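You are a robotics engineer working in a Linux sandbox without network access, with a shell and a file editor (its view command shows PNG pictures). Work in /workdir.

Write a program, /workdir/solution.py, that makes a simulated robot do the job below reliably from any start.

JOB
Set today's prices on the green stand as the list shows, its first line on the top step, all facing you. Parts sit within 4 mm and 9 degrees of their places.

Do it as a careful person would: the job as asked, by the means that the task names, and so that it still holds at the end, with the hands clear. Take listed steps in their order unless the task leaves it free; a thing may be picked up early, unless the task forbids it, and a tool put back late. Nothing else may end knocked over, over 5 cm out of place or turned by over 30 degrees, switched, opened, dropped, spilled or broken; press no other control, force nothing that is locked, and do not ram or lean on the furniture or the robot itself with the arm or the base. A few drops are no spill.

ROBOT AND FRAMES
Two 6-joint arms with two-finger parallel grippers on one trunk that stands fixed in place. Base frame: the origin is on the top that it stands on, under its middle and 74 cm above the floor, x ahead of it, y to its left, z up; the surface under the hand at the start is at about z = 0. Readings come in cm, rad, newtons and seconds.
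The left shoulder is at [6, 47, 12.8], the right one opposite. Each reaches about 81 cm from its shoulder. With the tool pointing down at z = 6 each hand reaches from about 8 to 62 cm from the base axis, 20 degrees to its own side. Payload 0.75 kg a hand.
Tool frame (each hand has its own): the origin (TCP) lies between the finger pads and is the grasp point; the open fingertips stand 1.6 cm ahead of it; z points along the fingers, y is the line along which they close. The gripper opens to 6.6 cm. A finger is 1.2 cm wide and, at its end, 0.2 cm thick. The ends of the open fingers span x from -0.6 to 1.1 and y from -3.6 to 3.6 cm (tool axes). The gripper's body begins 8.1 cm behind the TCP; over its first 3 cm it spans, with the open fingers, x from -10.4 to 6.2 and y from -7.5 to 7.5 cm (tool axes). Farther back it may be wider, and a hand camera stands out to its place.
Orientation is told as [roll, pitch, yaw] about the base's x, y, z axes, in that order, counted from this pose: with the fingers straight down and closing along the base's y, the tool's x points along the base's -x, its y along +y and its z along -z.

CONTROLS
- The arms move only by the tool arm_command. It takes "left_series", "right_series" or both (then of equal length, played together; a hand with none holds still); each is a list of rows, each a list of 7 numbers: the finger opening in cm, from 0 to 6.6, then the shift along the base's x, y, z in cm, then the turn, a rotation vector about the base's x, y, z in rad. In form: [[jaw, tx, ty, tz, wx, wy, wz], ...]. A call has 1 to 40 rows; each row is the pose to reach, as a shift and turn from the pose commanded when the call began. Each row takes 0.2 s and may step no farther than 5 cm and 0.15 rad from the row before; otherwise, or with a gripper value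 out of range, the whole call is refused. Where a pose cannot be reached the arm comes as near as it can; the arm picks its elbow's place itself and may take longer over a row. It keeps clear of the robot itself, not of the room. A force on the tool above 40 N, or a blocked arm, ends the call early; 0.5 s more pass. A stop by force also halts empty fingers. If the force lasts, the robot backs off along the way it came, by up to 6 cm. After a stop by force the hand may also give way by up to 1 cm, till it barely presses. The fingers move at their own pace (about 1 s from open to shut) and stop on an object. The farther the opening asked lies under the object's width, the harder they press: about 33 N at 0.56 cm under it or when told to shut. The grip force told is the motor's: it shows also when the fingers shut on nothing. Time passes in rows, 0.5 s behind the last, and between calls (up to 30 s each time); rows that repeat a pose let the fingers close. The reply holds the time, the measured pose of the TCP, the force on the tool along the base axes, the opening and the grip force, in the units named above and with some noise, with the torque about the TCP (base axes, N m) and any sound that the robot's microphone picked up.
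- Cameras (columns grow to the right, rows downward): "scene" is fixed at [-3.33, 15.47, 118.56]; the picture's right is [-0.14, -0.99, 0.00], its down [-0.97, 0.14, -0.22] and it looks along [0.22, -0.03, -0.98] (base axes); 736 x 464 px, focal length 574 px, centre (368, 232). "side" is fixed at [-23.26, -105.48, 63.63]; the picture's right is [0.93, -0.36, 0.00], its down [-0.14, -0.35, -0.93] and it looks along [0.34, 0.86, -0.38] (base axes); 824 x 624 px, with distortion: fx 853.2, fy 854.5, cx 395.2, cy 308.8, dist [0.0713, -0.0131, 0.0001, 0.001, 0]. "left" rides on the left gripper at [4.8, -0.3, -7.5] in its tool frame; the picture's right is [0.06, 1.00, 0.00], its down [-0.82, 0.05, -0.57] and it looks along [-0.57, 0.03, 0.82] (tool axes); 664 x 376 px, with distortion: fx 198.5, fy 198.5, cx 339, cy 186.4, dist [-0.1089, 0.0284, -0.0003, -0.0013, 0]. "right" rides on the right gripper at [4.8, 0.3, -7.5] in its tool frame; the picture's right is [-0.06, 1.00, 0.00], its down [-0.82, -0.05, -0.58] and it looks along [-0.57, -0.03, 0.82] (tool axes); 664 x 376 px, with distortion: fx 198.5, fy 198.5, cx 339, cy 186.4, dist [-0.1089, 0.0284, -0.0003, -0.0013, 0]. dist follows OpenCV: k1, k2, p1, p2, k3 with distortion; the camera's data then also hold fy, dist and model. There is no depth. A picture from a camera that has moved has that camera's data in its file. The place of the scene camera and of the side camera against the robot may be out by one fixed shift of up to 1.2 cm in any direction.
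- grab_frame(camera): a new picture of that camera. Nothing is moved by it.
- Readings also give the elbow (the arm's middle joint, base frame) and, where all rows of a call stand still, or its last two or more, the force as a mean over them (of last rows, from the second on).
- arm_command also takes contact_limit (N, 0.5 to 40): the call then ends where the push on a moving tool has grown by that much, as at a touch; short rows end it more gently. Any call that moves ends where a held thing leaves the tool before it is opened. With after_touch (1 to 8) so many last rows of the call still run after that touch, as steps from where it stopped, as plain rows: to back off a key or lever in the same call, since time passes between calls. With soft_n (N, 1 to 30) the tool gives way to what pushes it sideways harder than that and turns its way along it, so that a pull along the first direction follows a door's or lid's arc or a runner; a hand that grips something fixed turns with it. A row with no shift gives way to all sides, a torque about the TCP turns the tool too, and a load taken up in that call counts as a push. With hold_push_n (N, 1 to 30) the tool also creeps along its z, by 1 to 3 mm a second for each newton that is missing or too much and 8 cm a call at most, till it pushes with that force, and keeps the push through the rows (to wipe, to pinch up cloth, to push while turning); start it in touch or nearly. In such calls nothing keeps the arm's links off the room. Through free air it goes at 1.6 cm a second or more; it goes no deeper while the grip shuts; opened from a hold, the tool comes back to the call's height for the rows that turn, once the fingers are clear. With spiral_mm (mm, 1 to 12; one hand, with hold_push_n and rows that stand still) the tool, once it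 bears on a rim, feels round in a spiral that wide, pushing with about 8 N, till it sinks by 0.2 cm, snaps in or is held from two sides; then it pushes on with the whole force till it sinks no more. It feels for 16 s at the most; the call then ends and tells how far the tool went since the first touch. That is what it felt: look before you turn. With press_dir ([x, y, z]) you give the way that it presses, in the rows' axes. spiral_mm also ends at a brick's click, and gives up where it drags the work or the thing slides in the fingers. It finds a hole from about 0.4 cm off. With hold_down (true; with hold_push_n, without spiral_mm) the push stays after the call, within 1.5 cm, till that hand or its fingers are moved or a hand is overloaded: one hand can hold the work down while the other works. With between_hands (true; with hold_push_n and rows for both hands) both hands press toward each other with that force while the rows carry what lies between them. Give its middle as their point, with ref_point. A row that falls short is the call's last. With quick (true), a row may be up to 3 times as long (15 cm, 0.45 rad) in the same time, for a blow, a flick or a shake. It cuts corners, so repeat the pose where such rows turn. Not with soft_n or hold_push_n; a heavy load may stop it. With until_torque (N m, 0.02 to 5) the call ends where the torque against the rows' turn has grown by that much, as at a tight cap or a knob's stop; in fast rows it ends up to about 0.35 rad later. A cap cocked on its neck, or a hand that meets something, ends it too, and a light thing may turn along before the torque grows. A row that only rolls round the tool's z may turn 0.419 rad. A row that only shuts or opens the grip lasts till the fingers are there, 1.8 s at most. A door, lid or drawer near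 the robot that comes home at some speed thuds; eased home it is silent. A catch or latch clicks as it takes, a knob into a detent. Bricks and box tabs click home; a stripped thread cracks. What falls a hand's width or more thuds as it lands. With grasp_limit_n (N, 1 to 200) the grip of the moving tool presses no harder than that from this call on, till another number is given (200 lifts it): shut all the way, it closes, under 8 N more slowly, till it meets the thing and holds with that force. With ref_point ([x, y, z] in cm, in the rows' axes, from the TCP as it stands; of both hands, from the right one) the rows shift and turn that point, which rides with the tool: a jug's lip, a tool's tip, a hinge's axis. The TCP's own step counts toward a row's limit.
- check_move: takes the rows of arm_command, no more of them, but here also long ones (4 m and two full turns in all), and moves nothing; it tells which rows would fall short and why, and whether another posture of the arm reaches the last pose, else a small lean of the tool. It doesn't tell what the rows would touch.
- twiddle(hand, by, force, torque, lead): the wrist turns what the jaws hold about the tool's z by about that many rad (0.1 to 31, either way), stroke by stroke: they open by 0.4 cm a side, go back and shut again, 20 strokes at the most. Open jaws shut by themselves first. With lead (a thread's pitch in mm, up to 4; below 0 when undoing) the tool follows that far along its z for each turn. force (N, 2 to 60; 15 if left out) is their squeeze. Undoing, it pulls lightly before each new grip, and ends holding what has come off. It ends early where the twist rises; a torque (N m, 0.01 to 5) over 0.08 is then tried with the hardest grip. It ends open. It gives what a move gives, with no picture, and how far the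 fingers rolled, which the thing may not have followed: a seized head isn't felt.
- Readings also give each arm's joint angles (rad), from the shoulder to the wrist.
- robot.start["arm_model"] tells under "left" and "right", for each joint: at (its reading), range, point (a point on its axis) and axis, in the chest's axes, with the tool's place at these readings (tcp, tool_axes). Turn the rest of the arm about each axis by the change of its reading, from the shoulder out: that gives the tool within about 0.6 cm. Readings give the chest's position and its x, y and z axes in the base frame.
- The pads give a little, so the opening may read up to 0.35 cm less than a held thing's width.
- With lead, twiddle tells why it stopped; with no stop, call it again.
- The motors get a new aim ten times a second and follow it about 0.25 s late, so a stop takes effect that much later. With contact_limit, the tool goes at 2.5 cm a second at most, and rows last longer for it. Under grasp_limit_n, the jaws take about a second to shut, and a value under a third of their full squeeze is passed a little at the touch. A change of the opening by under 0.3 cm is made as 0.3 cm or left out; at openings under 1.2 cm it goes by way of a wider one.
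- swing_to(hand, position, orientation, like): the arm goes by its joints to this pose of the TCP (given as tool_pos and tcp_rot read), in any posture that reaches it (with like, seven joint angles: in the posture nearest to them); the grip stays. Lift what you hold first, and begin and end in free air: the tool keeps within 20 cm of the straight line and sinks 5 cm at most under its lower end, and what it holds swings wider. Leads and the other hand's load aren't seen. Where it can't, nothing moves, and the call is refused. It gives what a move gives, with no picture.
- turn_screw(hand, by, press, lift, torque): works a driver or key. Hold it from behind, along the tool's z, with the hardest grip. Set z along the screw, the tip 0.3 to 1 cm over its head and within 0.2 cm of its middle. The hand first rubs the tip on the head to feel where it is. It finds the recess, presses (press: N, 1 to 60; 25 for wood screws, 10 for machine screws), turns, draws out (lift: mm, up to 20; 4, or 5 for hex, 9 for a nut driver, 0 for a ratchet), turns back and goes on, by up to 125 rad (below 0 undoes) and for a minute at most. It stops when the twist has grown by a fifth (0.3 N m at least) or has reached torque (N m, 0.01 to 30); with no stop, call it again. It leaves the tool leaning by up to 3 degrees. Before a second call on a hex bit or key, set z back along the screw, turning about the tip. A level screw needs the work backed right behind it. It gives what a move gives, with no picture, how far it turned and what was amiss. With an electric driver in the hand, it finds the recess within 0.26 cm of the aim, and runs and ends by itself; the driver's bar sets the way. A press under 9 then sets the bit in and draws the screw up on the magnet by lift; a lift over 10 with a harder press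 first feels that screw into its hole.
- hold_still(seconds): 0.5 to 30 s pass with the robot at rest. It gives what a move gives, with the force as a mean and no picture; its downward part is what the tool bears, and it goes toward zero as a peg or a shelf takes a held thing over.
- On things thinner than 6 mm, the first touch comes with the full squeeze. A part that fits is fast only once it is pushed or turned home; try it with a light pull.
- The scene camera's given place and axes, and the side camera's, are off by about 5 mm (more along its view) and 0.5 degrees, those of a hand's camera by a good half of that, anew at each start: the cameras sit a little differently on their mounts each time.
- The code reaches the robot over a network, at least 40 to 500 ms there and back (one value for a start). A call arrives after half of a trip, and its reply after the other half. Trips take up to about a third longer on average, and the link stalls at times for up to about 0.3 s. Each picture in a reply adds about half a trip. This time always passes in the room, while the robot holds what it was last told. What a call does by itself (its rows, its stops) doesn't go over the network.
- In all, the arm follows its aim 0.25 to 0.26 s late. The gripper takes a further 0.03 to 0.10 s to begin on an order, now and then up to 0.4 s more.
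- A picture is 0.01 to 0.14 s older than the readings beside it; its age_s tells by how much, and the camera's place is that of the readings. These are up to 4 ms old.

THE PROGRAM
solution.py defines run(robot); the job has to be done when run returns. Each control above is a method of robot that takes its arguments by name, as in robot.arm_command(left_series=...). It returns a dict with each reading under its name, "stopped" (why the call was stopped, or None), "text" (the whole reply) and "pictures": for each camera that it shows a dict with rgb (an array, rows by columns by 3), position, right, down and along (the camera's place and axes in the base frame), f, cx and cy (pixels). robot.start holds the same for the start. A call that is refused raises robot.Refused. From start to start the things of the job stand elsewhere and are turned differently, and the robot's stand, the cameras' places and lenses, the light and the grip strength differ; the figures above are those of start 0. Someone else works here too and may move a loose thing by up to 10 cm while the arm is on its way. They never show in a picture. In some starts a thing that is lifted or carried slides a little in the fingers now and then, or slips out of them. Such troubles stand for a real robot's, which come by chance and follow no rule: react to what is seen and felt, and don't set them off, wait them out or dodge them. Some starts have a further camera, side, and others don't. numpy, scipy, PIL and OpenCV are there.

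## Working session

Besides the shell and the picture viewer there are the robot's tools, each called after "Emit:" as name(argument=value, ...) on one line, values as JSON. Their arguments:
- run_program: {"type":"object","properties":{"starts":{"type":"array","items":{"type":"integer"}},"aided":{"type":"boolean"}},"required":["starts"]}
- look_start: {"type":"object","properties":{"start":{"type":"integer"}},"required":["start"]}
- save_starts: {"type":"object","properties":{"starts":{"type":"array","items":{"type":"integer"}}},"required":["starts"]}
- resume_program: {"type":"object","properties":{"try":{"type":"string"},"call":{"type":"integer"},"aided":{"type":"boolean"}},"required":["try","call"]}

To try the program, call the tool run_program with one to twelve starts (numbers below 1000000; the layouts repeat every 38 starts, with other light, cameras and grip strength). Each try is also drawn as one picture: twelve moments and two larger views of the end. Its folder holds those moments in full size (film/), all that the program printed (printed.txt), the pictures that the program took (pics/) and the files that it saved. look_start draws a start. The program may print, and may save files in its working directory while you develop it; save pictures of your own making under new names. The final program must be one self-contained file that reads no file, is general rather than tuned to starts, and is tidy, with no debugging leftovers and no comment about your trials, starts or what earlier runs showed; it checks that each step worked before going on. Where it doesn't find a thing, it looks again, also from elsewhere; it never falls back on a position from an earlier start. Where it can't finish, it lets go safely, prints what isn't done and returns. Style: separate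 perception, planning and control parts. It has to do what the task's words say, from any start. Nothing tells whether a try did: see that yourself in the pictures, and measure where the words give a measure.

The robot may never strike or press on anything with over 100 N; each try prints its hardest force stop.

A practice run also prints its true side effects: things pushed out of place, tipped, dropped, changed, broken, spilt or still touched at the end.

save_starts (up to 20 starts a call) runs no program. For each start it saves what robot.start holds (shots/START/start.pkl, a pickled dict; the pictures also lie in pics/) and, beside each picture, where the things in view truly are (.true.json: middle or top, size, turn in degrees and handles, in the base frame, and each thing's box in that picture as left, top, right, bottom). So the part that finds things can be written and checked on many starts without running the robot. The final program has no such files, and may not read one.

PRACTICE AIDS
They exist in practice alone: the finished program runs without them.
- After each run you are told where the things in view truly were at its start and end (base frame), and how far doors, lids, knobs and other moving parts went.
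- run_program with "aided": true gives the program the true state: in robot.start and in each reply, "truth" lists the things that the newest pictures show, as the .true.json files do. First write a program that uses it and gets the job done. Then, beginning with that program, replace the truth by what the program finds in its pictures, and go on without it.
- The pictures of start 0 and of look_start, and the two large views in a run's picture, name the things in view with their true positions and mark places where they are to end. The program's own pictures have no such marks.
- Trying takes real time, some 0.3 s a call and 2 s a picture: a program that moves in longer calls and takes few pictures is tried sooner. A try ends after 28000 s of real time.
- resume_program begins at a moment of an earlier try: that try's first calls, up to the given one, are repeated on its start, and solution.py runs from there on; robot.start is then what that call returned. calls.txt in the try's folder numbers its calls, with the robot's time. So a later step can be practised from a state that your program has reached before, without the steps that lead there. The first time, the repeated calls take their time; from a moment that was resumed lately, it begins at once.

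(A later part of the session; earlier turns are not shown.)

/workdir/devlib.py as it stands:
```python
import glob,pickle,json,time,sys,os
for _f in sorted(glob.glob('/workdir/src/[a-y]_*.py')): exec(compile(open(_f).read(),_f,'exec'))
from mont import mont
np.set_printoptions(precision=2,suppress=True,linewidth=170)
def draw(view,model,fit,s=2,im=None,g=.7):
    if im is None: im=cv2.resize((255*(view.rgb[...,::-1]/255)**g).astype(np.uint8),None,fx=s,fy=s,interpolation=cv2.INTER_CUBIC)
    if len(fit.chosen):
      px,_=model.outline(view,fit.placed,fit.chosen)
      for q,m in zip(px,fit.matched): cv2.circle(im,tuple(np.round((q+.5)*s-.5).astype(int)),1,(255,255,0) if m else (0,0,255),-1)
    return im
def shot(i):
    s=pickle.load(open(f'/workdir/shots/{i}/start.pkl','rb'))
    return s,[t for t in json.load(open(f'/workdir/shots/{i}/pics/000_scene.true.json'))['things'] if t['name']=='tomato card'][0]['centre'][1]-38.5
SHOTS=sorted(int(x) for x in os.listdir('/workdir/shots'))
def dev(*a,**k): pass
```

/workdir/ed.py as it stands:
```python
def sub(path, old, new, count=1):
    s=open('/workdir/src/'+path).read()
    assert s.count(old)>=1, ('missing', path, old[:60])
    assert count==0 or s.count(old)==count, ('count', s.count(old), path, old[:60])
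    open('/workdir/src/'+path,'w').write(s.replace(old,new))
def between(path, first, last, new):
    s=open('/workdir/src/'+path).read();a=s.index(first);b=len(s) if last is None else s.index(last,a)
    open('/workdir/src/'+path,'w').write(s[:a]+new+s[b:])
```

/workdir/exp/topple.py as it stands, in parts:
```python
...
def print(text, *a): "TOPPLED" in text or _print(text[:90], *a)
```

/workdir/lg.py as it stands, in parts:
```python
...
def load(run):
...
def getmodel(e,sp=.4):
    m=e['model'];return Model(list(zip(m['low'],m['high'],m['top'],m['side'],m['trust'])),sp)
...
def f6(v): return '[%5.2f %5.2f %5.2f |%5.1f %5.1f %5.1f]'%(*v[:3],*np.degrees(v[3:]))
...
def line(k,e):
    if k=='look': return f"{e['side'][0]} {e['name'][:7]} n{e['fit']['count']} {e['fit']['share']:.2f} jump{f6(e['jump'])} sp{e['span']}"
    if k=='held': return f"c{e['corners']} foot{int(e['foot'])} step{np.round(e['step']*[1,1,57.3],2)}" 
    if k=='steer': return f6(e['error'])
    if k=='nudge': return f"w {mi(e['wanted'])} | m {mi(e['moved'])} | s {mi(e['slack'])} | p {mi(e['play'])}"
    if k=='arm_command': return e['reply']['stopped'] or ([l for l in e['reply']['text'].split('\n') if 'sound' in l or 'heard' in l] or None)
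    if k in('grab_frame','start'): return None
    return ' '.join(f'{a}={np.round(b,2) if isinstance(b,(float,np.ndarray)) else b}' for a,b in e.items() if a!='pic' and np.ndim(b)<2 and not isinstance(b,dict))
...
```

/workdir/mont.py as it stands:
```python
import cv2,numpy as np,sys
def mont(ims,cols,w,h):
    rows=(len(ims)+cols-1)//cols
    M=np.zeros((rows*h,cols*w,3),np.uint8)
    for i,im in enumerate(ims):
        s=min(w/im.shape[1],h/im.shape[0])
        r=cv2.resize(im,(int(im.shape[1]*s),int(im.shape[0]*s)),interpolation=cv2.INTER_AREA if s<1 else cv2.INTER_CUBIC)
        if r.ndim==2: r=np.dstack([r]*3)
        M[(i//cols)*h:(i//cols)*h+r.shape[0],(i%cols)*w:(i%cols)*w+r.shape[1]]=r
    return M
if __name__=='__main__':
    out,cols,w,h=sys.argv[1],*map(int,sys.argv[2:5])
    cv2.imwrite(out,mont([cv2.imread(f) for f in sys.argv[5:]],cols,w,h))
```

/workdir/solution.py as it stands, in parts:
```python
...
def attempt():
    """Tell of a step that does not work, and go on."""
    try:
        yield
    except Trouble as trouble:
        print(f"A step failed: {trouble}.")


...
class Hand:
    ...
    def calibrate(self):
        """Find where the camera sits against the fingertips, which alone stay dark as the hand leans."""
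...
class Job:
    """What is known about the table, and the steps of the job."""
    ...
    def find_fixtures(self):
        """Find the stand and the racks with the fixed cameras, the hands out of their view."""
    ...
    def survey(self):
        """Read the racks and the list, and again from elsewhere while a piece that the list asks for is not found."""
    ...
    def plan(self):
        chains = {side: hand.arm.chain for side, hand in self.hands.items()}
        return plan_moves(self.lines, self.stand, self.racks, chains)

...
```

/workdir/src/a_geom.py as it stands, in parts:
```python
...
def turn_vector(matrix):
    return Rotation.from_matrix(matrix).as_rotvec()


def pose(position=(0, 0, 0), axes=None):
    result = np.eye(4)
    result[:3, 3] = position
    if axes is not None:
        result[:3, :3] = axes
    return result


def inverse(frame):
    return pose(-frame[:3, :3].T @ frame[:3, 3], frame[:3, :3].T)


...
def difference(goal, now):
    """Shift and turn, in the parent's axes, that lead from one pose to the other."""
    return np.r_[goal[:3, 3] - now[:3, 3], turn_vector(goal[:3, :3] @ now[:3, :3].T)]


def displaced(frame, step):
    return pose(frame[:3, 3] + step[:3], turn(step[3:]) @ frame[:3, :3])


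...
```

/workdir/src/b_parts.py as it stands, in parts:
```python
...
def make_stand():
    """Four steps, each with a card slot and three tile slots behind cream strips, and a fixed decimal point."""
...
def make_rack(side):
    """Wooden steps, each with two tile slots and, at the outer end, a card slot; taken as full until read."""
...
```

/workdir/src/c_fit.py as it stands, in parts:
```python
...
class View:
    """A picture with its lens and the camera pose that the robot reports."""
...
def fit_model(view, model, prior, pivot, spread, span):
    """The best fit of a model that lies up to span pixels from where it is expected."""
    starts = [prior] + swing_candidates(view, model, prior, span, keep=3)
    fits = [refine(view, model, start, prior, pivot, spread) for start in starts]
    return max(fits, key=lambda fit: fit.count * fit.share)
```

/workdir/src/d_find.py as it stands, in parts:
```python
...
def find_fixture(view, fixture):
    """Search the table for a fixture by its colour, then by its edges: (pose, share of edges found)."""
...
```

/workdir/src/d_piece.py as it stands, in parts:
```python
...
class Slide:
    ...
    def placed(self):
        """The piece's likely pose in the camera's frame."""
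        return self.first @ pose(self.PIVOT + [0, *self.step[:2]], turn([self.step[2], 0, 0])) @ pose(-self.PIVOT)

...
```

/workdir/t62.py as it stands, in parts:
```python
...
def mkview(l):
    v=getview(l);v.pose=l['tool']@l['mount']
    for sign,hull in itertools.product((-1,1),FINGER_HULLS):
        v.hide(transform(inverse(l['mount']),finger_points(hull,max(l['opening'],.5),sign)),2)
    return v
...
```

View /workdir/runs/025_start301/film.png

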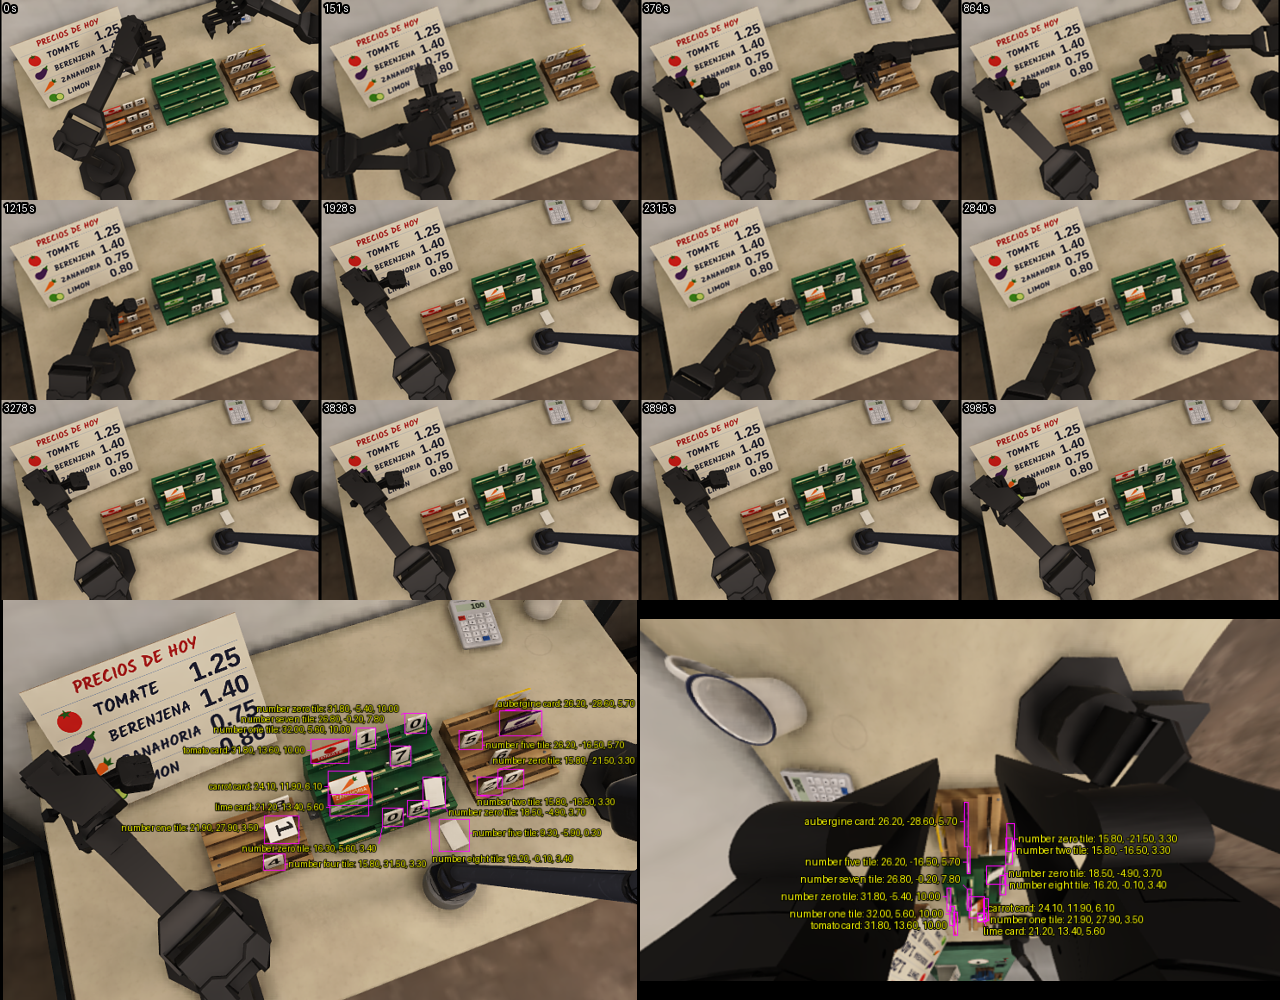

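```bash
cd /workdir && cat src/d_find.py src/c_fit.py
```

```text
# =============================================================================
# Perception: the fingers and the fixtures
# =============================================================================

FINGER_OUTLINE = (((1.313, 1.243, -1.0), (0.776, 0.18, 1.6), 14),
                  ((0.776, -0.015, 1.6), (-0.19, -0.015, 1.6), 6),
                  ((-0.19, -0.015, 1.6), (-1.825, 0.424, -3.0), 14))
FINGER_HULLS = (((0.78, 0, 1.6), (-0.2, 0, 1.6), (0.78, 0.2, 1.6), (1.8, 2.2, -3.2), (1.6, 0.35, -3.2),
                 (-1.8, 0.42, -3), (-2, 0.5, -7), (1.5, 0.5, -7), (-1.5, 2.6, -7)),
                ((2.6, 1.2, -3.6), (2.6, 2.9, -3.6), (2.6, 2.9, -5), (2, 5, -7), (2, 0.6, -7), (0, 4, -4)))


def finger_points(points, opening, sign):
    return (np.array(points, float) + [0, opening / 2, 0]) * [1, sign, 1]


class FingerOutline(Model):
    """The dark fingertips as the hand's own camera sees them, in the tool frame."""

    def __init__(self, opening):
        points, tangents = [], []
        for sign, (first, last, count) in itertools.product((-1, 1), FINGER_OUTLINE):
            first, last = finger_points([first, last], opening, sign)
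            points.extend(first + np.linspace(0.12, 0.88, count)[:, None] * (last - first))
            tangents.extend([sign * unit(last - first)] * count)
        self.points, self.tangents = np.array(points), np.array(tangents)
        self.owners, self.trust = np.zeros(len(points), int), np.ones(1)

    def edges(self, view, placed):
        return np.arange(len(self.points)), np.ones((len(self.points), 3))


def chroma(colours):
    """Two numbers for a colour that do not change with its brightness."""
    logs = np.log(np.asarray(colours, np.float32) + 8)
    return np.stack([logs[..., 0] - logs[..., 1], logs[..., 2] - logs[..., 1]], -1)


def find_fixture(view, fixture):
    """Search the table for a fixture by its colour, then by its edges: (pose, share of edges found)."""
    seen_from = inverse(view.pose)
    xs, ys = np.arange(8.0, 48.0), np.arange(-52.0, 53.0)
    places = np.stack(np.meshgrid(xs, ys, [0.0], indexing="ij"), -1).reshape(-1, 3)
    table = view.project(transform(seen_from, places))
    table = table[view.shows(table)]
    if len(table) < 100:
        return None, 0.0
    cast = np.median(chroma(view.colours(table[None])[0]), 0) - chroma(TABLE)
    wanted = chroma(fixture.colour)
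    tolerance = 0.6 * np.linalg.norm(wanted - chroma(TABLE))
    distance = np.linalg.norm(chroma(cv2.GaussianBlur(view.rgb, (0, 0), 1)) - cast - wanted, axis=2)
    likeness = np.exp(-(distance / tolerance) ** 4).astype(np.float32)

    inner = np.array([(x, y, high[2]) for low, high, *_ in fixture.steps
                      for x in np.linspace(low[0] + 0.7, high[0] - 0.7, 3)
                      for y in np.linspace(low[1] + 0.7, high[1] - 0.7, 7)])
    half = inner.max(0) + [2.2, 2.2, 0]
    rim = np.array([(a * half[0], b * half[1], (a + 1) / 2 * half[2])
                    for a in np.linspace(-1, 1, 7) for b in np.linspace(-1, 1, 7) if max(abs(a), abs(b)) == 1])
    candidates = []
    for yaw in np.radians(np.arange(-30, 31, 6)):
        axes = turn([0, 0, yaw])
        pixels = view.project(transform(seen_from, places[:, None] + np.vstack([inner, rim]) @ axes.T))
        values = view.colours(pixels, likeness) * view.shows(pixels)
        score = values[:, :len(inner)].mean(1) - 0.7 * values[:, len(inner):].mean(1)
        grid = score.reshape(len(xs), len(ys))
        for index in np.flatnonzero((grid >= cv2.dilate(grid, np.ones((5, 5)))) & (grid > 0.12)):
            candidates.append((score[index], pose(places[index], axes)))
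    candidates.sort(key=lambda item: -item[0])

    model, best, tried = fixture.model(), None, []
    for _, guess in candidates:
        if len(tried) < 8 and all(np.linalg.norm(guess[:3, 3] - other) > 2.5 for other in tried):
            tried.append(guess[:3, 3])
            fit = fit_model(view, model, seen_from @ guess, np.zeros(3), [3, 3, 0.7, 0.02, 0.02, 0.15], 16)
            if best is None or fit.count * fit.share > best.count * best.share:
                best = fit
    if best is None or best.count < 80:
        return None, 0.0
    found, eye = view.pose @ best.placed, view.pose[:3, 3]
    on_table = eye + (found[:3, 3] - eye) * eye[2] / (eye[2] - found[2, 3])
    return pose(on_table, turn([0, 0, turn_vector(found[:3, :3])[2]])), best.share


# =============================================================================
# Perception: cameras, and fitting a model's edges to a picture
# =============================================================================

def tint(colours):
    """Colours on a scale where a change of hue counts more than one of brightness."""
    logs = np.log(np.asarray(colours, np.float32) + 15)
    return logs - 0.65 / 3 * (logs[..., :1] + logs[..., 1:2] + logs[..., 2:])


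class View:
    """A picture with its lens and the camera pose that the robot reports."""

    def __init__(self, picture):
        self.rgb = np.asarray(picture["rgb"], np.float32)
        self.height, self.width = self.rgb.shape[:2]
        self.focal = np.array([picture["f"], picture.get("fy", picture["f"])], float)
        self.centre = np.array([picture["cx"], picture["cy"]], float)
        self.dist = np.array(picture.get("dist", np.zeros(5)), float)
        axes = np.column_stack([picture["right"], picture["down"], picture["along"]])
        self.pose = pose(picture["position"], turn(turn_vector(axes)))
        self.hidden = np.zeros((self.height, self.width), np.uint8)

    def straightened(self):
        """The same view through a lens without distortion."""
        lens = np.array([[self.focal[0], 0, self.centre[0]], [0, self.focal[1], self.centre[1]], [0, 0, 1]])
        view = copy.copy(self)
        view.rgb, view.dist = cv2.undistort(self.rgb, lens, self.dist), np.zeros(5)
        return view

    def project(self, points):
        """Pixels of points given in the camera's frame."""
        depth = np.maximum(points[..., 2], 0.3)
        x, y = points[..., 0] / depth, points[..., 1] / depth
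        k1, k2, p1, p2, k3 = self.dist
        r2 = np.minimum(x * x + y * y, 4.0)
        gain = 1 + r2 * (k1 + r2 * (k2 + r2 * k3))
        u = x * gain + 2 * p1 * x * y + p2 * (r2 + 2 * x * x)
        v = y * gain + 2 * p2 * x * y + p1 * (r2 + 2 * y * y)
        return np.stack([u, v], -1) * self.focal + self.centre

    def rays(self, pixels):
        """Directions (z = 1) through pixels, in the camera's frame."""
        pixels = np.asarray(pixels, float)
        rays = np.ones(pixels.shape[:-1] + (3,))
        rays[..., :2] = (pixels - self.centre) / self.focal
        for _ in range(8):
            rays[..., :2] += 0.9 * (pixels - self.project(rays)) / self.focal
        return rays

    def covers(self, pixels, margin):
        return np.all((pixels > margin) & (pixels < np.array([self.width, self.height]) - 1 - margin), axis=-1)

    def shows(self, pixels, margin=3):
        columns = np.clip(pixels[..., 0], 0, self.width - 1).astype(int)
        rows = np.clip(pixels[..., 1], 0, self.height - 1).astype(int)
        return self.covers(pixels, margin) & (self.hidden[rows, columns] == 0)

    def colours(self, pixels, image=None):
        """Colours at a two-dimensional array of pixels."""
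        grid = np.clip(pixels, -1e4, 1e4).astype(np.float32)
        return cv2.remap(self.rgb if image is None else image, grid, None, cv2.INTER_LINEAR,
                         borderMode=cv2.BORDER_REPLICATE)

    def median_colour(self, points):
        """The colour at points given in the camera's frame; None if too few are in sight."""
        pixels = self.project(points)
        pixels = pixels[self.shows(pixels)]
        return np.median(self.colours(pixels[None])[0], axis=0) if len(pixels) >= 8 else None

    def hide(self, points, margin):
        """Leave out what lies behind the convex body with these corners (camera frame)."""
        share = np.linspace(0, 1, 5)[:, None, None, None]
        dense = (points[None, :, None] * share + points[None, None, :] * (1 - share)).reshape(-1, 3)
        hull = cv2.convexHull(np.clip(self.project(dense), -3000, 3000).astype(np.int32))
        cv2.fillConvexPoly(self.hidden, hull, 1)
        cv2.polylines(self.hidden, [hull], True, 1, 2 * margin + 1)


class Model:
    """Coloured boxes in one frame: (low corner, high corner, top colour, side colour, trust)."""

    def __init__(self, boxes, spacing=0.4):
        self.low, self.high, self.top, self.side, self.trust = (
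            np.array(column, float) for column in zip(*boxes))
        shares, tangents, owners = [], [], []
        for index, size in enumerate(self.high - self.low):
            if self.trust[index] == 0:
                continue
            flat = size[2] < 0.1
            for axis, a, b in itertools.product(range(3), (0, 1), (0, 1)):
                if flat and (axis == 2 or b == 0):
                    continue
                count = max(2, int(round(size[axis] / spacing)))
                margin = min(0.18 / size[axis], 0.4)
                share = np.tile(np.insert([float(a), float(b)], axis, 0.0), (count, 1))
                share[:, axis] = np.linspace(margin, 1 - margin, count)
                shares.append(share)
                tangents.append(np.tile(np.eye(3)[axis], (count, 1)))
                owners.append(np.full(count, index))
        self.shares, self.tangents, self.owners = map(np.concatenate, (shares, tangents, owners))
        self.points = self.low[self.owners] + self.shares * (self.high - self.low)[self.owners]

    def cast(self, origin, directions):
        """Distance to the first box on each ray (inf for none), its colour and its index."""
        scales = 1 / np.where(np.abs(directions) < 1e-9, 1e-9, directions).astype(np.float32)
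        entry, leave = -np.inf, np.inf
        for scale, low, high in zip(scales.T, np.float32(self.low - origin).T, np.float32(self.high - origin).T):
            a, b = np.outer(scale, low), np.outer(scale, high)
            crossing = np.minimum(a, b)
            entry, leave = np.maximum(entry, crossing), np.minimum(leave, np.maximum(a, b))
        entry[(entry > leave) | (entry < 0)] = np.inf
        ray, box = np.arange(len(directions)), entry.argmin(1)
        on_top = crossing[ray, box] == entry[ray, box]
        return entry[ray, box], np.where(on_top[:, None], self.top[box], self.side[box]), box

    def edges(self, view, placed):
        """Indices of the edge points in sight, and the step of colour expected across each."""
        points = transform(placed, self.points)
        chosen = np.flatnonzero((points[:, 2] > 1) & view.shows(view.project(points)))
        eye = inverse(placed)[:3, 3]
        sight = self.points[chosen] - eye
        chosen = chosen[self.cast(eye, unit(sight))[0] > np.linalg.norm(sight, axis=1) - 0.06]
        pixels, normals = self.outline(view, placed, chosen)
        sides = []
        for offset in (-1.0, 1.0):
            rays = view.rays(pixels + offset * normals)
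            distance, colour, _ = self.cast(eye, rays @ placed[:3, :3])
            sides.append(np.where(np.isinf(distance)[:, None], TABLE, colour))
        step = tint(sides[1]) - tint(sides[0])
        clear = np.linalg.norm(step, axis=1) > 0.24
        return chosen[clear], step[clear]

    def outline(self, view, placed, chosen):
        """Pixels of edge points and the edges' normals in the picture."""
        points = transform(placed, self.points[chosen])
        pixels = view.project(points)
        along = unit(view.project(points + 0.02 * self.tangents[chosen] @ placed[:3, :3].T) - pixels)
        return pixels, along[:, ::-1] * [-1, 1]


class Fit:
    """A model's pose in the camera's frame, with how well the picture bears it out."""

    def __init__(self, placed, chosen=(), matched=()):
        self.placed = placed
        self.chosen, self.matched = np.asarray(chosen, int), np.asarray(matched, bool)
        self.count = int(self.matched.sum())
        self.share = self.count / max(len(self.chosen), 1)


def find_edges(view, pixels, normals, steps, reach):
    """Offsets along each normal of the three best steps of the expected colour, with their weights."""
    offsets = np.arange(-reach - 1.5, reach + 1.6, 0.5)
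    line = pixels[:, None] + offsets[None, :, None] * normals[:, None]
    along = (normals[:, ::-1] * [-1, 1])[:, None]
    profile = sum(view.colours(line + side * along) for side in (-0.8, 0.0, 0.8)) / 3
    slope = np.linalg.norm(profile[:, 4:] + profile[:, 3:-1] - profile[:, 1:-3] - profile[:, :-4], axis=2)
    tints = tint(profile)
    change = tints[:, 6:] - tints[:, :-6]
    strength = np.einsum("nsc,nc->ns", change, unit(steps))
    before, here, after = slope[:, :-2], slope[:, 1:-1], slope[:, 2:]
    peak = (here > before) & (here >= after) & (here > 10)
    strength = np.where(peak & (strength > np.maximum(0.55 * np.linalg.norm(change, axis=2), 0.06)), strength, 0)
    exact = offsets[3:-3] + 0.25 * (after - before) / np.maximum(2 * here - before - after, 1e-3)
    best = np.argsort(-strength, axis=1)[:, :3]
    strength = np.take_along_axis(strength, best, 1)
    weight = np.minimum(strength / 0.25, 1) * strength / (strength[:, :1] + 1e-6)
    return np.where(weight > 0, np.take_along_axis(exact, best, 1), 0), weight


def swing_candidates(view, model, placed, span, keep):
    """The turns of the camera, up to span pixels, that lay most model edges on picture edges."""
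    chosen, steps = model.edges(view, placed)
    if len(chosen) < 10:
        return [placed]
    stride = max(1, len(chosen) // 250)
    chosen, steps = chosen[::stride], unit(steps[::stride])
    smooth = tint(cv2.GaussianBlur(view.rgb, (0, 0), 1.3))
    grid = np.arange(-span, span + 1, 2.0)
    shifts = np.stack(np.meshgrid(grid, grid), -1).reshape(-1, 2)
    middle = unit(transform(placed, model.points[chosen]).mean(0))
    found = []
    for roll in np.arange(-2, 3) * min(0.035, span / 500):
        rolled = pose(axes=turn(roll * middle)) @ placed
        pixels, normals = model.outline(view, rolled, chosen)
        spots = pixels[:, None] + shifts
        change = (view.colours(spots + 1.5 * normals[:, None], smooth)
                  - view.colours(spots - 1.5 * normals[:, None], smooth))
        score = np.clip(np.einsum("nsc,nc->ns", change, steps), -0.05, 0.25).mean(0)
        table = score.reshape(len(grid), -1).astype(np.float32)
        for index in np.flatnonzero(table >= cv2.dilate(table, np.ones((5, 5)))):
            found.append((score[index], shifts[index], rolled))
    found.sort(key=lambda item: -item[0])
    taken, poses = [], []
    for _, shift, rolled in found:
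        if len(poses) < keep and all(np.linalg.norm(shift - other) > 5 for other in taken):
            taken.append(shift)
            aim = unit(view.rays(view.project(middle) + shift))
            poses.append(pose(axes=turn(np.cross(middle, aim))) @ rolled)
    return poses


def refine(view, model, placed, prior, pivot, spread, reaches=(7, 4, 2.5)):
    """Move a model's pose till its edges lie on the picture's.

    The pose may leave the prior by about spread: three shifts of the model point pivot and
    three turns, in the model's axes.
    """
    stiffness = np.diag(1 / np.asarray(spread, float) ** 2)
    about = pose(pivot)
    for reach in reaches:
        chosen, steps = model.edges(view, placed)
        if len(chosen) < 6:
            return Fit(placed)
        pixels, normals = model.outline(view, placed, chosen)
        offsets, weights = find_edges(view, pixels, normals, steps, reach)
        weights = weights * model.trust[model.owners[chosen], None]
        arms, index = model.points[chosen] - pivot, np.arange(len(chosen))
        for width in np.geomspace(0.7 * reach, max(0.2 * reach, 0.6), 5):
            points = transform(placed, model.points[chosen])
            now = view.project(points)
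            gaps = offsets - np.sum((now - pixels) * normals, 1)[:, None]
            pulls = weights / (1 + (gaps / width) ** 2) ** 2
            best = pulls.argmax(1)
            gap, pull = gaps[index, best], pulls[index, best]
            slopes = np.stack([np.sum((view.project(points + 0.01 * axis) - now) * normals, 1) / 0.01
                               for axis in placed[:3, :3].T], 1)
            jacobian = np.hstack([slopes, np.cross(arms, slopes)])
            weighted = jacobian.T * pull / max(width, 0.8) ** 2
            away = difference(inverse(prior @ about) @ placed @ about, np.eye(4))
            step = np.linalg.solve(weighted @ jacobian + stiffness, weighted @ gap - stiffness @ away)
            placed = placed @ about @ pose(step[:3], turn(step[3:])) @ inverse(about)
    return Fit(placed, chosen, (np.abs(gap) < 0.9) & (pull > 0))


def fit_model(view, model, prior, pivot, spread, span):
    """The best fit of a model that lies up to span pixels from where it is expected."""
    starts = [prior] + swing_candidates(view, model, prior, span, keep=3)
    fits = [refine(view, model, start, prior, pivot, spread) for start in starts]
    return max(fits, key=lambda fit: fit.count * fit.share)
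```

```bash
cd /workdir && cat runs/025_start301/pics/004_scene.json | head -c 700; echo; cat > t65.py <<'EOF'
from devlib import *
def fview(f):
    j=json.load(open(f[:-4]+'.json')) if os.path.exists(f[:-4]+'.json') else json.load(open(os.path.dirname(f)+'/000_'+f.split('_')[-1][:-4]+'.json'))
    j['rgb']=cv2.imread(f)[...,::-1];return View(j)
if __name__=='__main__':
  fs=sorted(glob.glob('runs/025_start301/pics/*_scene.png')+glob.glob('runs/025_start301/pics/*_side.png'),key=lambda f:int(os.path.basename(f).split('_')[0]))
  for f in fs[:12]:
    v=fview(f);out=[]
    for fx in (make_stand(),make_rack('left'),make_rack('right')):
        p,s=find_fixture(v,fx);out.append('None' if p is None else '%.2f %.2f %.1f s%.2f'%(*p[:2,3],np.degrees(turn_vector(p[:3,:3])[2]),s))
    print(os.path.basename(f),' | '.join(out))
EOF
python t65.py
```

```text
{"position": [-17.29, 32.09, 110.0], "right": [-0.3495, -0.9369, 0.0], "down": [-0.8555, 0.3192, -0.4078], "along": [0.3821, -0.1426, -0.913], "f": 637.4, "cx": 368.0, "cy": 232.0, "age_s": 0.041}
000_scene.png 26.17 2.13 -0.2 s0.92 | 23.11 31.06 -0.2 s0.92 | 25.72 -26.92 -0.2 s0.89
000_side.png 24.52 4.28 0.0 s0.95 | 26.38 -17.24 38.4 s0.37 | 23.86 -23.99 0.2 s0.58
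004_scene.png 26.17 2.13 -0.2 s0.92 | 23.11 31.06 -0.2 s0.95 | 25.71 -26.91 -0.2 s0.91
038_scene.png 26.16 2.13 -0.2 s0.83 | 23.02 -26.84 -0.4 s0.59 | 25.71 -26.91 -0.2 s0.91
039_side.png 24.51 4.28 0.1 s0.84 | 28.29 -19.33 38.3 s0.44 | 23.85 -23.98 0.1 s0.59
111_scene.png 26.17 2.13 -0.2 s0.91 | 23.11 31.06 -0.2 s0.88 | 25.71 -26.91 -0.2 s0.92
112_side.png 24.52 4.28 0.1 s0.94 | 28.07 -19.04 38.1 s0.45 | 23.85 -23.98 0.3 s0.60
452_scene.png 26.17 2.13 -0.2 s0.87 | 23.11 31.06 -0.3 s0.74 | 25.74 -26.92 -0.1 s0.84
732_scene.png 26.17 2.13 -0.2 s0.82 | 23.11 31.07 -0.3 s0.63 | 25.74 -26.92 -0.1 s0.79
786_scene.png 26.17 2.13 -0.2 s0.83 | 23.11 31.07 -0.3 s0.62 | 25.73 -26.92 -0.1 s0.80
846_scene.png 26.17 2.13 -0.2 s0.82 | 23.11 31.06 -0.3 s0.62 | 25.74 -26.92 -0.1 s0.79
902_scene.png 26.17 2.13 -0.2 s0.82 | 23.11 31.07 -0.3 s0.63 | 25.73 -26.92 -0.1 s0.79
```

```bash
cd /workdir; cat mkdev.sh src/z_dev.py; head -c 1500 runs/025_start301/calls.txt; cat > exp/first3.py <<'EOF'

_plan = Job.do
def _do(job):
    job.find_fixtures()
    for hand in job.hands.values():
        hand.calibrate()
    job.survey()
    for move in job.plan()[:2]:
        with attempt():
            job.move(*move)
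Job.do = _do
_print = print
def print(text, *a): "Not done" in text or _print(text[:90], *a)
EOF
cat src/[a-z]_*.py exp/first3.py > solution.py
```

```text
cat src/[a-z]_*.py > solution.py

import pickle as _pk, traceback as _tb, time as _tm
_LOG = []
def dev(kind, **data):
    for k, v in list(data.items()):
        if isinstance(v, Model): data[k] = {a: getattr(v, a) for a in ("low", "high", "top", "side", "trust") if hasattr(v, a)}
        elif isinstance(v, (Fit, Piece)): data[k] = {a: b for a, b in vars(v).items() if a != "obs"}
    _LOG.append((kind, data))
class _Proxy:
    def __init__(s, r): s.r = r; s.start = r.start; s.Refused = r.Refused
    def __getattr__(s, name):
        def call(**k):
            r = getattr(s.r, name)(**k)
            c = dict(r); c["pictures"] = {n: {a: b for a, b in p.items() if a != "rgb"} for n, p in r.get("pictures", {}).items()}
            _LOG.append((name, dict(args=k, reply=c))); return r
        return call
_run = run
def run(robot):
    t = _tm.process_time()
    _LOG.append(("start", dict(reply={k: v for k, v in robot.start.items() if k != "pictures"})))
    try: _run(_Proxy(robot))
    except Exception: print(_tb.format_exc()[-900:])
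    _pk.dump(_LOG, open("log.pkl", "wb")); print("cpu", round(_tm.process_time() - t))
1 4.4 s arm_command
2 8.7 s arm_command
3 9.0 s grab_frame
4 16.4 s arm_command
5 16.7 s grab_frame
6 18.2 s arm_command
7 18.5 s grab_frame
8 20.7 s arm_command
9 20.9 s grab_frame
10 23.7 s arm_command
11 24.0 s grab_frame
12 26.7 s arm_command
13 27.0 s grab_frame
14 29.9 s arm_command
15 30.1 s grab_frame
16 31.9 s arm_command
17 32.1 s grab_frame
18 33.8 s arm_command
19 34.0 s grab_frame
20 36.0 s arm_command
21 36.2 s grab_frame
22 38.1 s arm_command
23 38.4 s grab_frame
24 40.4 s arm_command
25 40.6 s grab_frame
26 43.9 s arm_command
27 46.3 s arm_command
28 46.6 s grab_frame
29 49.3 s arm_command
30 49.6 s grab_frame
31 50.2 s grab_frame
32 52.4 s grab_frame
33 60.3 s arm_command
34 60.6 s grab_frame
35 62.8 s arm_command
36 63.1 s grab_frame
37 65.6 s arm_command
38 65.8 s grab_frame
39 68.1 s arm_command
40 68.4 s grab_frame
41 71.0 s arm_command
42 71.3 s grab_frame
43 74.3 s arm_command
44 74.5 s grab_frame
45 78.6 s arm_command
46 78.9 s grab_frame
47 84.0 s arm_command
48 88.5 s arm_command
49 88.8 s grab_frame
50 90.6 s arm_command
51 90.8 s grab_frame
52 92.4 s arm_command
53 92.7 s grab_frame
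54 94.5 s arm_command
55 94.8 s grab_frame
56 96.9 s arm_command
57 97.2 s grab_frame
58 100.0 s arm_command
59 100.3 s grab_frame
60 103.6 s arm_command
61 103.9 s grab_frame
62 108.0 s arm_command
63 108.3 s grab_frame
64 110.9 s arm_command
65 111.2 s grab_frame
66 112.8 s arm_command
67 113.0 s grab_frame
68 114.6 s arm_command
69 114.9 s grab_frame
70 116.7 s arm_c
```

Emit:
run_program(starts=[301], aided=true)

```text
start 301: the program ran to its end; ended at 157 s after 95 calls; force stops 0; side effects: none; picture: runs/026_start301/film.png
truly, at the start (base frame, cm): tomato card middle [26.2, 38.5, 5.7], turned -90.0 degrees; number one tile middle [21.0, 31.5, 4.5], turned -90.0 degrees; number two tile middle [15.8, -16.5, 3.3], turned -90.0 degrees; number five tile middle [21.0, 26.5, 4.5], turned -90.0 degrees; aubergine card middle [26.2, -28.5, 5.7], turned -90.0 degrees; number one tile middle [21.0, -16.5, 4.5], turned -90.0 degrees; number four tile middle [15.8, 31.5, 3.3], turned -90.0 degrees; number zero tile middle [15.8, 26.5, 3.3], turned -90.0 degrees; carrot card middle [21.0, 38.5, 4.5], turned -90.0 degrees; number zero tile middle [15.8, -21.5, 3.3], turned -90.0 degrees; number seven tile middle [31.4, -21.5, 6.9], turned -90.0 degrees; number five tile middle [26.2, -16.5, 5.7], turned -90.0 degrees; lime card middle [21.0, -28.5, 4.5], turned -90.0 degrees; number zero tile middle [26.2, -21.5, 5.7], turned -90.0 degrees; number eight tile middle [26.2, 31.5, 5.7], turned -90.0 degrees; number zero tile middle [31.4, -16.5, 6.9], turned -90.0 degrees
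truly, at the end (base frame, cm): tomato card middle [26.2, 38.5, 5.7], turned -90.0 degrees; number one tile middle [21.0, 31.5, 4.5], turned -90.0 degrees; number two tile middle [15.8, -16.5, 3.3], turned -90.0 degrees; number five tile middle [21.0, 26.5, 4.5], turned -90.0 degrees; aubergine card middle [26.2, -28.5, 5.7], turned -90.0 degrees; number one tile middle [21.0, -16.5, 4.5], turned -90.0 degrees; number four tile middle [15.8, 31.5, 3.3], turned -90.0 degrees; number zero tile middle [15.8, 26.5, 3.3], turned -90.0 degrees; carrot card middle [21.0, 38.5, 4.5], turned -90.0 degrees; number zero tile middle [15.8, -21.5, 3.3], turned -90.0 degrees; number seven tile middle [31.4, -21.5, 6.9], turned -90.0 degrees; number five tile middle [26.2, -16.5, 5.7], turned -90.0 degrees; lime card middle [16.3, 13.5, 3.4], turned -90.0 degrees; number zero tile middle [26.2, -21.5, 5.7], turned -90.0 degrees; number eight tile middle [16.2, -0.1, 3.4], turned -90.0 degrees; number zero tile middle [31.4, -16.5, 6.9], turned -90.0 degrees
cpu 13
```

```bash
cd /workdir && cat > t66.py <<'EOF'
from lg import *
L=load(sys.argv[1])
for i,(k,e) in enumerate(L[:int(sys.argv[2])]):
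    if k=='look' and (e['span']>8): print(i,os.path.basename(e['pic']['file']),line(k,e),'err',f6(e['error']))
    if k in('fixture','move','calib'): print(i,k,line(k,e))
EOF
python t66.py 026_start301 400; ls runs/025_start301/pics | grep png | sort -n | sed -n 28,75p | tr '\n' ' '
```

```text
4 fixture name=green stand share=0.92 at=[26.17  2.13  0.  ]
5 fixture name=left rack share=0.95 at=[23.11 31.06  0.  ]
6 fixture name=right rack share=0.91 at=[ 25.71 -26.91   0.  ]
9 calib side=left share=0.99 off=[-0.28 -0.13  0.09  0.   -0.    0.  ]
12 calib side=right share=0.96 off=[ 0.04 -0.12  0.06  0.   -0.   -0.  ]
15 calib side=right share=0.93 off=[ 0.05 -0.11  0.03  0.   -0.   -0.  ]
18 calib side=right share=1.0 off=[ 0.05 -0.11  0.03  0.   -0.   -0.  ]
21 016_right.png r right r n126 0.39 jump[ 2.27 -0.98  0.48 | -1.9   3.1   1.9] sp56 err [ 2.27 -0.98  0.48 | -1.9   3.1   1.9]
23 017_right.png r right r n118 0.51 jump[ 0.88 -1.68  1.75 | -4.9  -0.5   0.6] sp56 err [ 0.88 -1.68  1.75 | -4.9  -0.5   0.6]
31 020_right.png r right r n349 0.83 jump[ 0.89 -1.97 -1.36 |  4.8   2.2   0.2] sp24 err [ 1.77 -3.65  0.39 | -0.2   1.6   0.9]
36 024_left.png l left ra n236 0.74 jump[ 1.65 -2.36  0.19 | -3.7   2.7   0.7] sp56 err [ 1.65 -2.36  0.19 | -3.7   2.7   0.7]
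43 026_left.png l left ra n325 0.88 jump[-0.49  0.44 -0.15 |  3.4   0.9   0.5] sp24 err [ 1.16 -1.92  0.04 | -0.3   3.6   1.4]
49 move side=right src=(1, 2) dst=(0, 0) lean=18.0
52 031_right.png r right r n200 0.51 jump[ 1.11 -1.03 -0.49 |  2.7   0.0   0.2] sp24 err [ 1.98 -2.71  1.26 | -2.2  -0.5   0.8]
85 049_right.png r green s n366 0.81 jump[ 0.43  0.32 -0.21 |  0.1  -0.0   0.4] sp56 err [ 2.20 -3.34  0.18 | -0.1   1.6   1.3]
92 051_right.png r green s n235 0.89 jump[ 0.03  0.09  0.01 | -0.1   0.1  -0.3] sp24 err [ 2.22 -3.24  0.19 | -0.2   1.7   1.0]
126 move side=left src=(2, 1) dst=(0, 2) lean=6.0
129 066_left.png l left ra n213 0.74 jump[ 0.06 -0.20  0.01 |  1.2  -0.1   1.8] sp24 err [ 1.71 -2.56  0.20 | -2.6   2.5   2.5]
152 079_left.png l green s n439 0.78 jump[ 0.84 -0.44  0.11 | -0.4   0.3   0.1] sp56 err [ 2.00 -2.36  0.14 | -0.7   3.9   1.4]
165 084_left.png l green s n282 0.85 jump[ 0.15  0.01 -0.01 |  0.1  -0.2   0.9] sp24 err [ 2.10 -2.31  0.16 | -0.6   3.8   2.3]
252 114_left.png l green s n356 0.77 jump[ 0.07  0.13 -0.01 |  0.5   0.2   0.1] sp24 err [ 2.02 -2.20  0.16 | -0.3   4.1   1.5]
061_right.png 064_right.png 066_right.png 068_right.png 071_right.png 073_right.png 076_right.png 078_right.png 081_right.png 083_right.png 085_right.png 087_right.png 090_right.png 092_right.png 096_left.png 098_left.png 101_left.png 103_left.png 105_left.png 107_left.png 110_left.png 111_scene.png 112_side.png 115_left.png 117_left.png 119_left.png 121_left.png 124_left.png 126_left.png 128_left.png 132_right.png 134_right.png 136_right.png 139_right.png 141_right.png 143_right.png 145_right.png 148_right.png 151_right.png 154_right.png 156_right.png 160_right.png 162_right.png 164_right.png 166_right.png 168_right.png 171_right.png 173_right.png 
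```

```bash
cd /workdir && cat > t67.py <<'EOF'
from t65 import *
R='runs/025_start301/pics/'
ims=[cv2.imread(R+f+'.png') for f in '016_right 019_right 021_right 030_right 034_left 037_left'.split()]
cv2.imwrite('v/a.png',mont(ims,3,664,376))
for f in '007_left 009_right 011_right 014_right 016_right 019_right 021_right 023_right 026_right 028_right 030_right 034_left 037_left 042_left'.split(): print(f,fview(R+f+'.png').pose[:3,3])
EOF
python t67.py
```

```text
007_left [24.91 56.6  34.51]
009_right [ 25.32 -56.81  34.53]
011_right [ 25.15 -53.25  35.82]
014_right [ 24.76 -58.54  32.53]
016_right [ 25.26 -33.14  33.65]
019_right [ 12.32 -22.46  27.83]
021_right [ 13.81 -24.62  27.48]
023_right [ 13.49 -20.09  24.27]
026_right [ 15.86 -22.7   31.15]
028_right [ 19.82 -22.9   25.71]
030_right [ 23.45 -30.56  30.54]
034_left [22.86 37.53 33.33]
037_left [ 8.25 32.49 26.94]
042_left [ 8.52 34.99 40.07]
```

View /workdir/v/a.png

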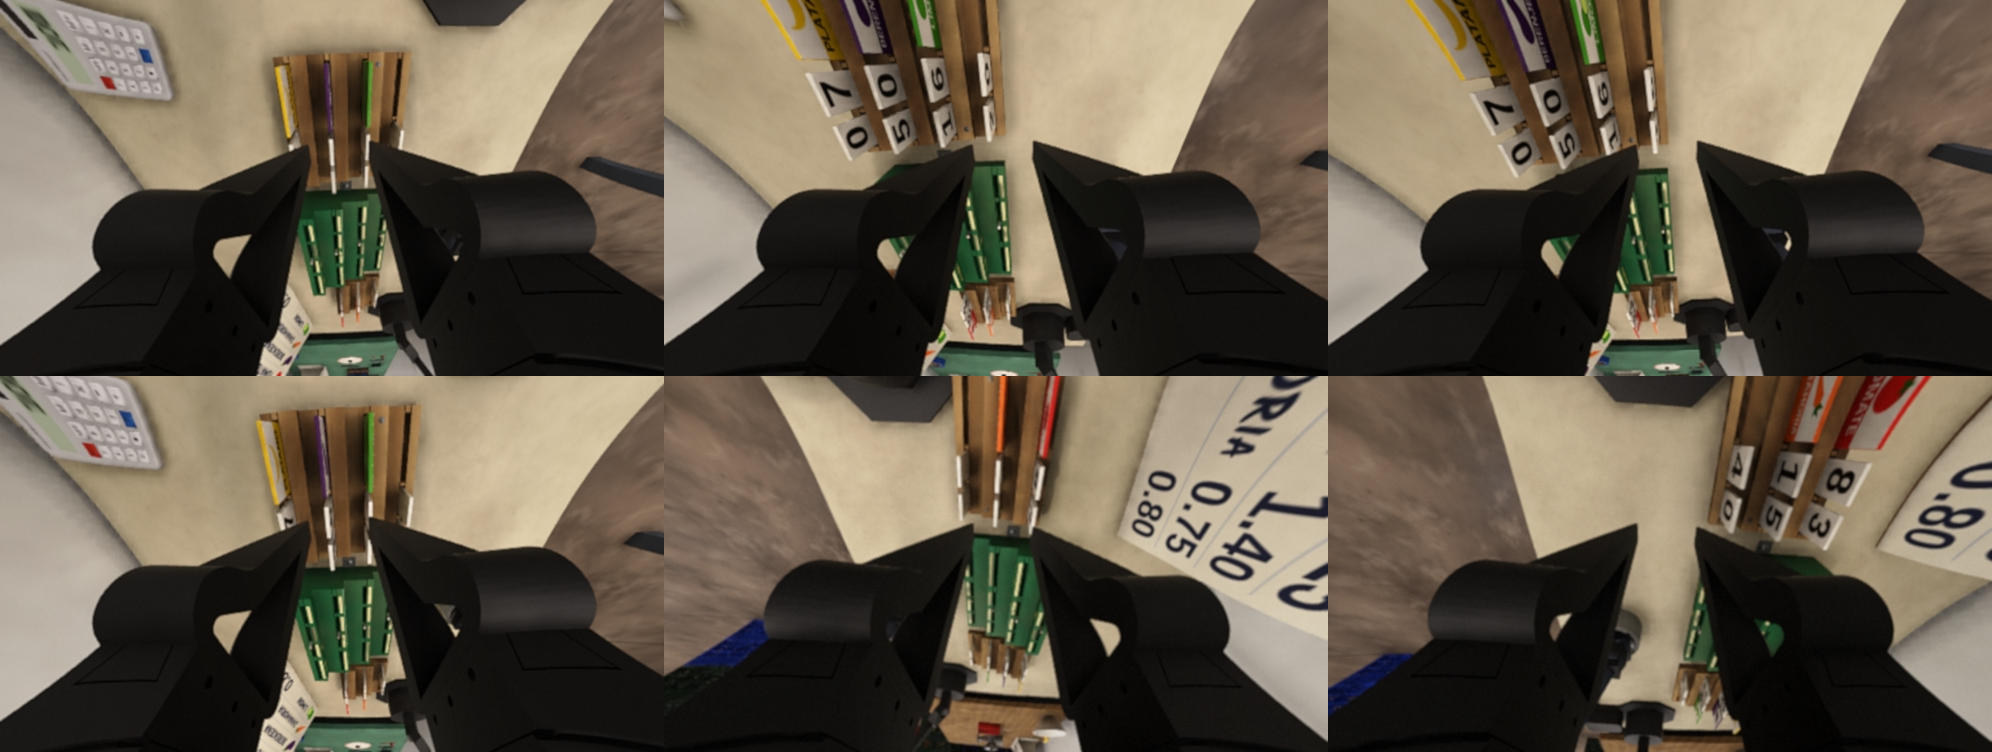

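```bash
cd /workdir && nproc && cat > t68.py <<'EOF'
from lg import *
out=[];nf=[]
for d in sorted(glob.glob('/workdir/runs/0[12]*')):
    if not os.path.exists(d+'/log.pkl') or not os.path.isdir(d+'/pics') or int(os.path.basename(d)[:3])<14: continue
    L=load(os.path.basename(d));seen=set()
    first=[i for i,(k,e) in enumerate(L) if k=='calib'][0]
    fx=[e for k,e in L[:first] if k=='fixture'];nf.append((len(fx),round(min(e['share'] for e in fx),2)))
    for i,(k,e) in enumerate(L):
        if k=='look' and e['pic']['file']:
            key=(e['side'],e['name']);kind='first '+e['name'][-4:] if key not in seen else 'span%d'%e['span'];seen.add(key)
            if kind in('span8','span24') and i%23: continue
            out.append((kind,os.path.basename(d),i,e))
print(sorted(nf)[:6],sorted(nf)[-3:],len(nf))
pickle.dump(out,open('looks.pkl','wb'))
for kind in sorted({o[0] for o in out}):
    s=[o[3]['fit']['share'] for o in out if o[0]==kind];j=np.array([o[3]['jump'] for o in out if o[0]==kind])*[1,1,1,57.3,57.3,57.3]
    print(kind,len(s),np.percentile(s,[0,2,10,50,90]),'jump sd',j.std(0),'max',np.abs(j).max(0))
EOF
python t68.py
```

```text
2
[(3, 0.79), (3, 0.79), (3, 0.79), (3, 0.81), (3, 0.81), (3, 0.82)] [(3, 0.94), (3, 0.94), (3, 0.95)] 73
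first rack 147 [0.39 0.65 0.71 0.8  0.87] jump sd [0.88 0.9  0.13 2.03 1.71 1.89] max [2.27 2.41 0.6  5.34 3.51 4.96]
first tand 144 [0.77 0.79 0.8  0.84 0.87] jump sd [0.43 0.2  0.22 0.26 0.65 0.36] max [1.2  0.57 0.82 0.71 2.29 1.39]
span24 182 [0.55 0.66 0.73 0.86 0.94] jump sd [0.15 0.1  0.11 0.42 0.42 0.49] max [0.82 0.43 0.72 1.42 1.99 2.3 ]
span56 4 [0.43 0.43 0.43 0.44 0.49] jump sd [0.37 0.75 0.75 1.99 0.38 0.41] max [0.88 1.68 1.75 4.94 0.77 0.62]
span8 643 [0.52 0.61 0.71 0.88 0.96] jump sd [0.03 0.03 0.03 0.14 0.13 0.13] max [0.22 0.2  0.12 0.81 1.08 0.62]
```

```bash
cd /workdir && cat > e11.py <<'EOF'
from ed import *
sub('c_fit.py','''        self.share = self.count / max(len(self.chosen), 1)
''','''        self.share = self.count / max(len(self.chosen), 1)
        self.merit = self.count * self.share
''')
sub('c_fit.py','''    return max(fits, key=lambda fit: fit.count * fit.share)
''','''    return max(fits, key=lambda fit: fit.merit)


def search_model(view, model, prior, pivot, spread, span):
    """The best fit of a model that may also stand so far off that one of its steps could pass for the next."""
    priors = [prior @ pose([x, y, 0]) for x, y in itertools.product((-3, 0, 3), repeat=2)]
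    best = max((fit_model(view, model, each, pivot, spread, span) for each in priors), key=lambda fit: fit.merit)
    return fit_model(view, model, best.placed, pivot, spread, 8)
''')
sub('d_find.py','fit.count * fit.share > best.count * best.share','fit.merit > best.merit')
EOF
python e11.py; cat > t69.py <<'EOF'
from t62 import *
cv2.setNumThreads(1)
kind,seed,n=sys.argv[1],int(sys.argv[2]),int(sys.argv[3])
O=[o for o in pickle.load(open('looks.pkl','rb')) if o[0]==kind and o[3]['fit']['share']>.6]
rng=np.random.default_rng(seed);res=[]
for j in rng.permutation(len(O))[:n]:
    _,run,i,e=O[j];v=mkview(e);m=getmodel(e)
    tool=inverse(e['mount']@e['fit']['placed'])
    d=rng.normal(0,[2.2,2.2,.3,.04,.04,.04]);exp=displaced(tool,d);row=[]
    for f in (fit_model,search_model):
        t=time.time();fit=f(v,m,inverse(exp@e['mount']),exp[:3,3],np.array([1,1,1,.06,.06,.06])*56/24,56)
        err=difference(inverse(e['mount']@fit.placed),tool)
        row+=[np.linalg.norm(fit.placed[:3,3]-e['fit']['placed'][:3,3])<.5 and np.linalg.norm(err[:3])<.8,fit.share,time.time()-t]
    res.append(row)
    if not row[3]: print(run,i,f6(d),f6(err),'%.2f/%.2f'%(fit.share,e['fit']['share']),flush=True)
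r=np.array(res,float)
for o in (0,3): print('ok',r[:,o].mean(),'good shares min',np.sort(r[r[:,o]>0,o+1])[:4],'bad shares max',np.sort(r[r[:,o]==0,o+1])[-6:],'t',r[:,o+2].mean())
EOF
export OMP_NUM_THREADS=1 OPENBLAS_NUM_THREADS=1; (timeout 560 python t69.py "first rack" 0 90 > o1.txt &  timeout 560 python t69.py "first tand" 1 50 > o2.txt; wait); cat o1.txt o2.txt
```

```text
015_start101 18 [-0.33 -3.28  0.42 |  2.5  -0.7   4.8] [ 0.09 -0.99  2.41 |  2.9   0.1   0.7] 0.70/0.83
ok 0.9222222222222223 good shares min [0.58 0.65 0.68 0.69] bad shares max [0.44 0.48 0.48 0.52 0.56 0.59] t 0.3652826574113634
ok 0.9888888888888889 good shares min [0.65 0.66 0.68 0.69] bad shares max [0.7] t 3.4720616234673396
018_start134 401 [-4.70 -0.00  0.27 | -0.5  -1.4   0.5] [ 0.00  5.59 -0.00 |  0.0   0.0   0.0] 0.73/0.84
021_start11 160 [-2.05  6.32  0.26 | -2.6  -1.8   0.2] [ 0.00  5.60 -0.00 |  0.0   0.0  -0.0] 0.72/0.84
018_start128 409 [-5.41  6.82 -0.21 | -1.7   2.0  -0.1] [-0.00  5.58 -0.01 |  0.0  -0.0   0.0] 0.76/0.85
ok 0.5 good shares min [0.47 0.53 0.54 0.54] bad shares max [0.64 0.64 0.67 0.68 0.69 0.77] t 0.421324291229248
ok 0.94 good shares min [0.75 0.76 0.76 0.77] bad shares max [0.72 0.73 0.76] t 3.966901035308838
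```

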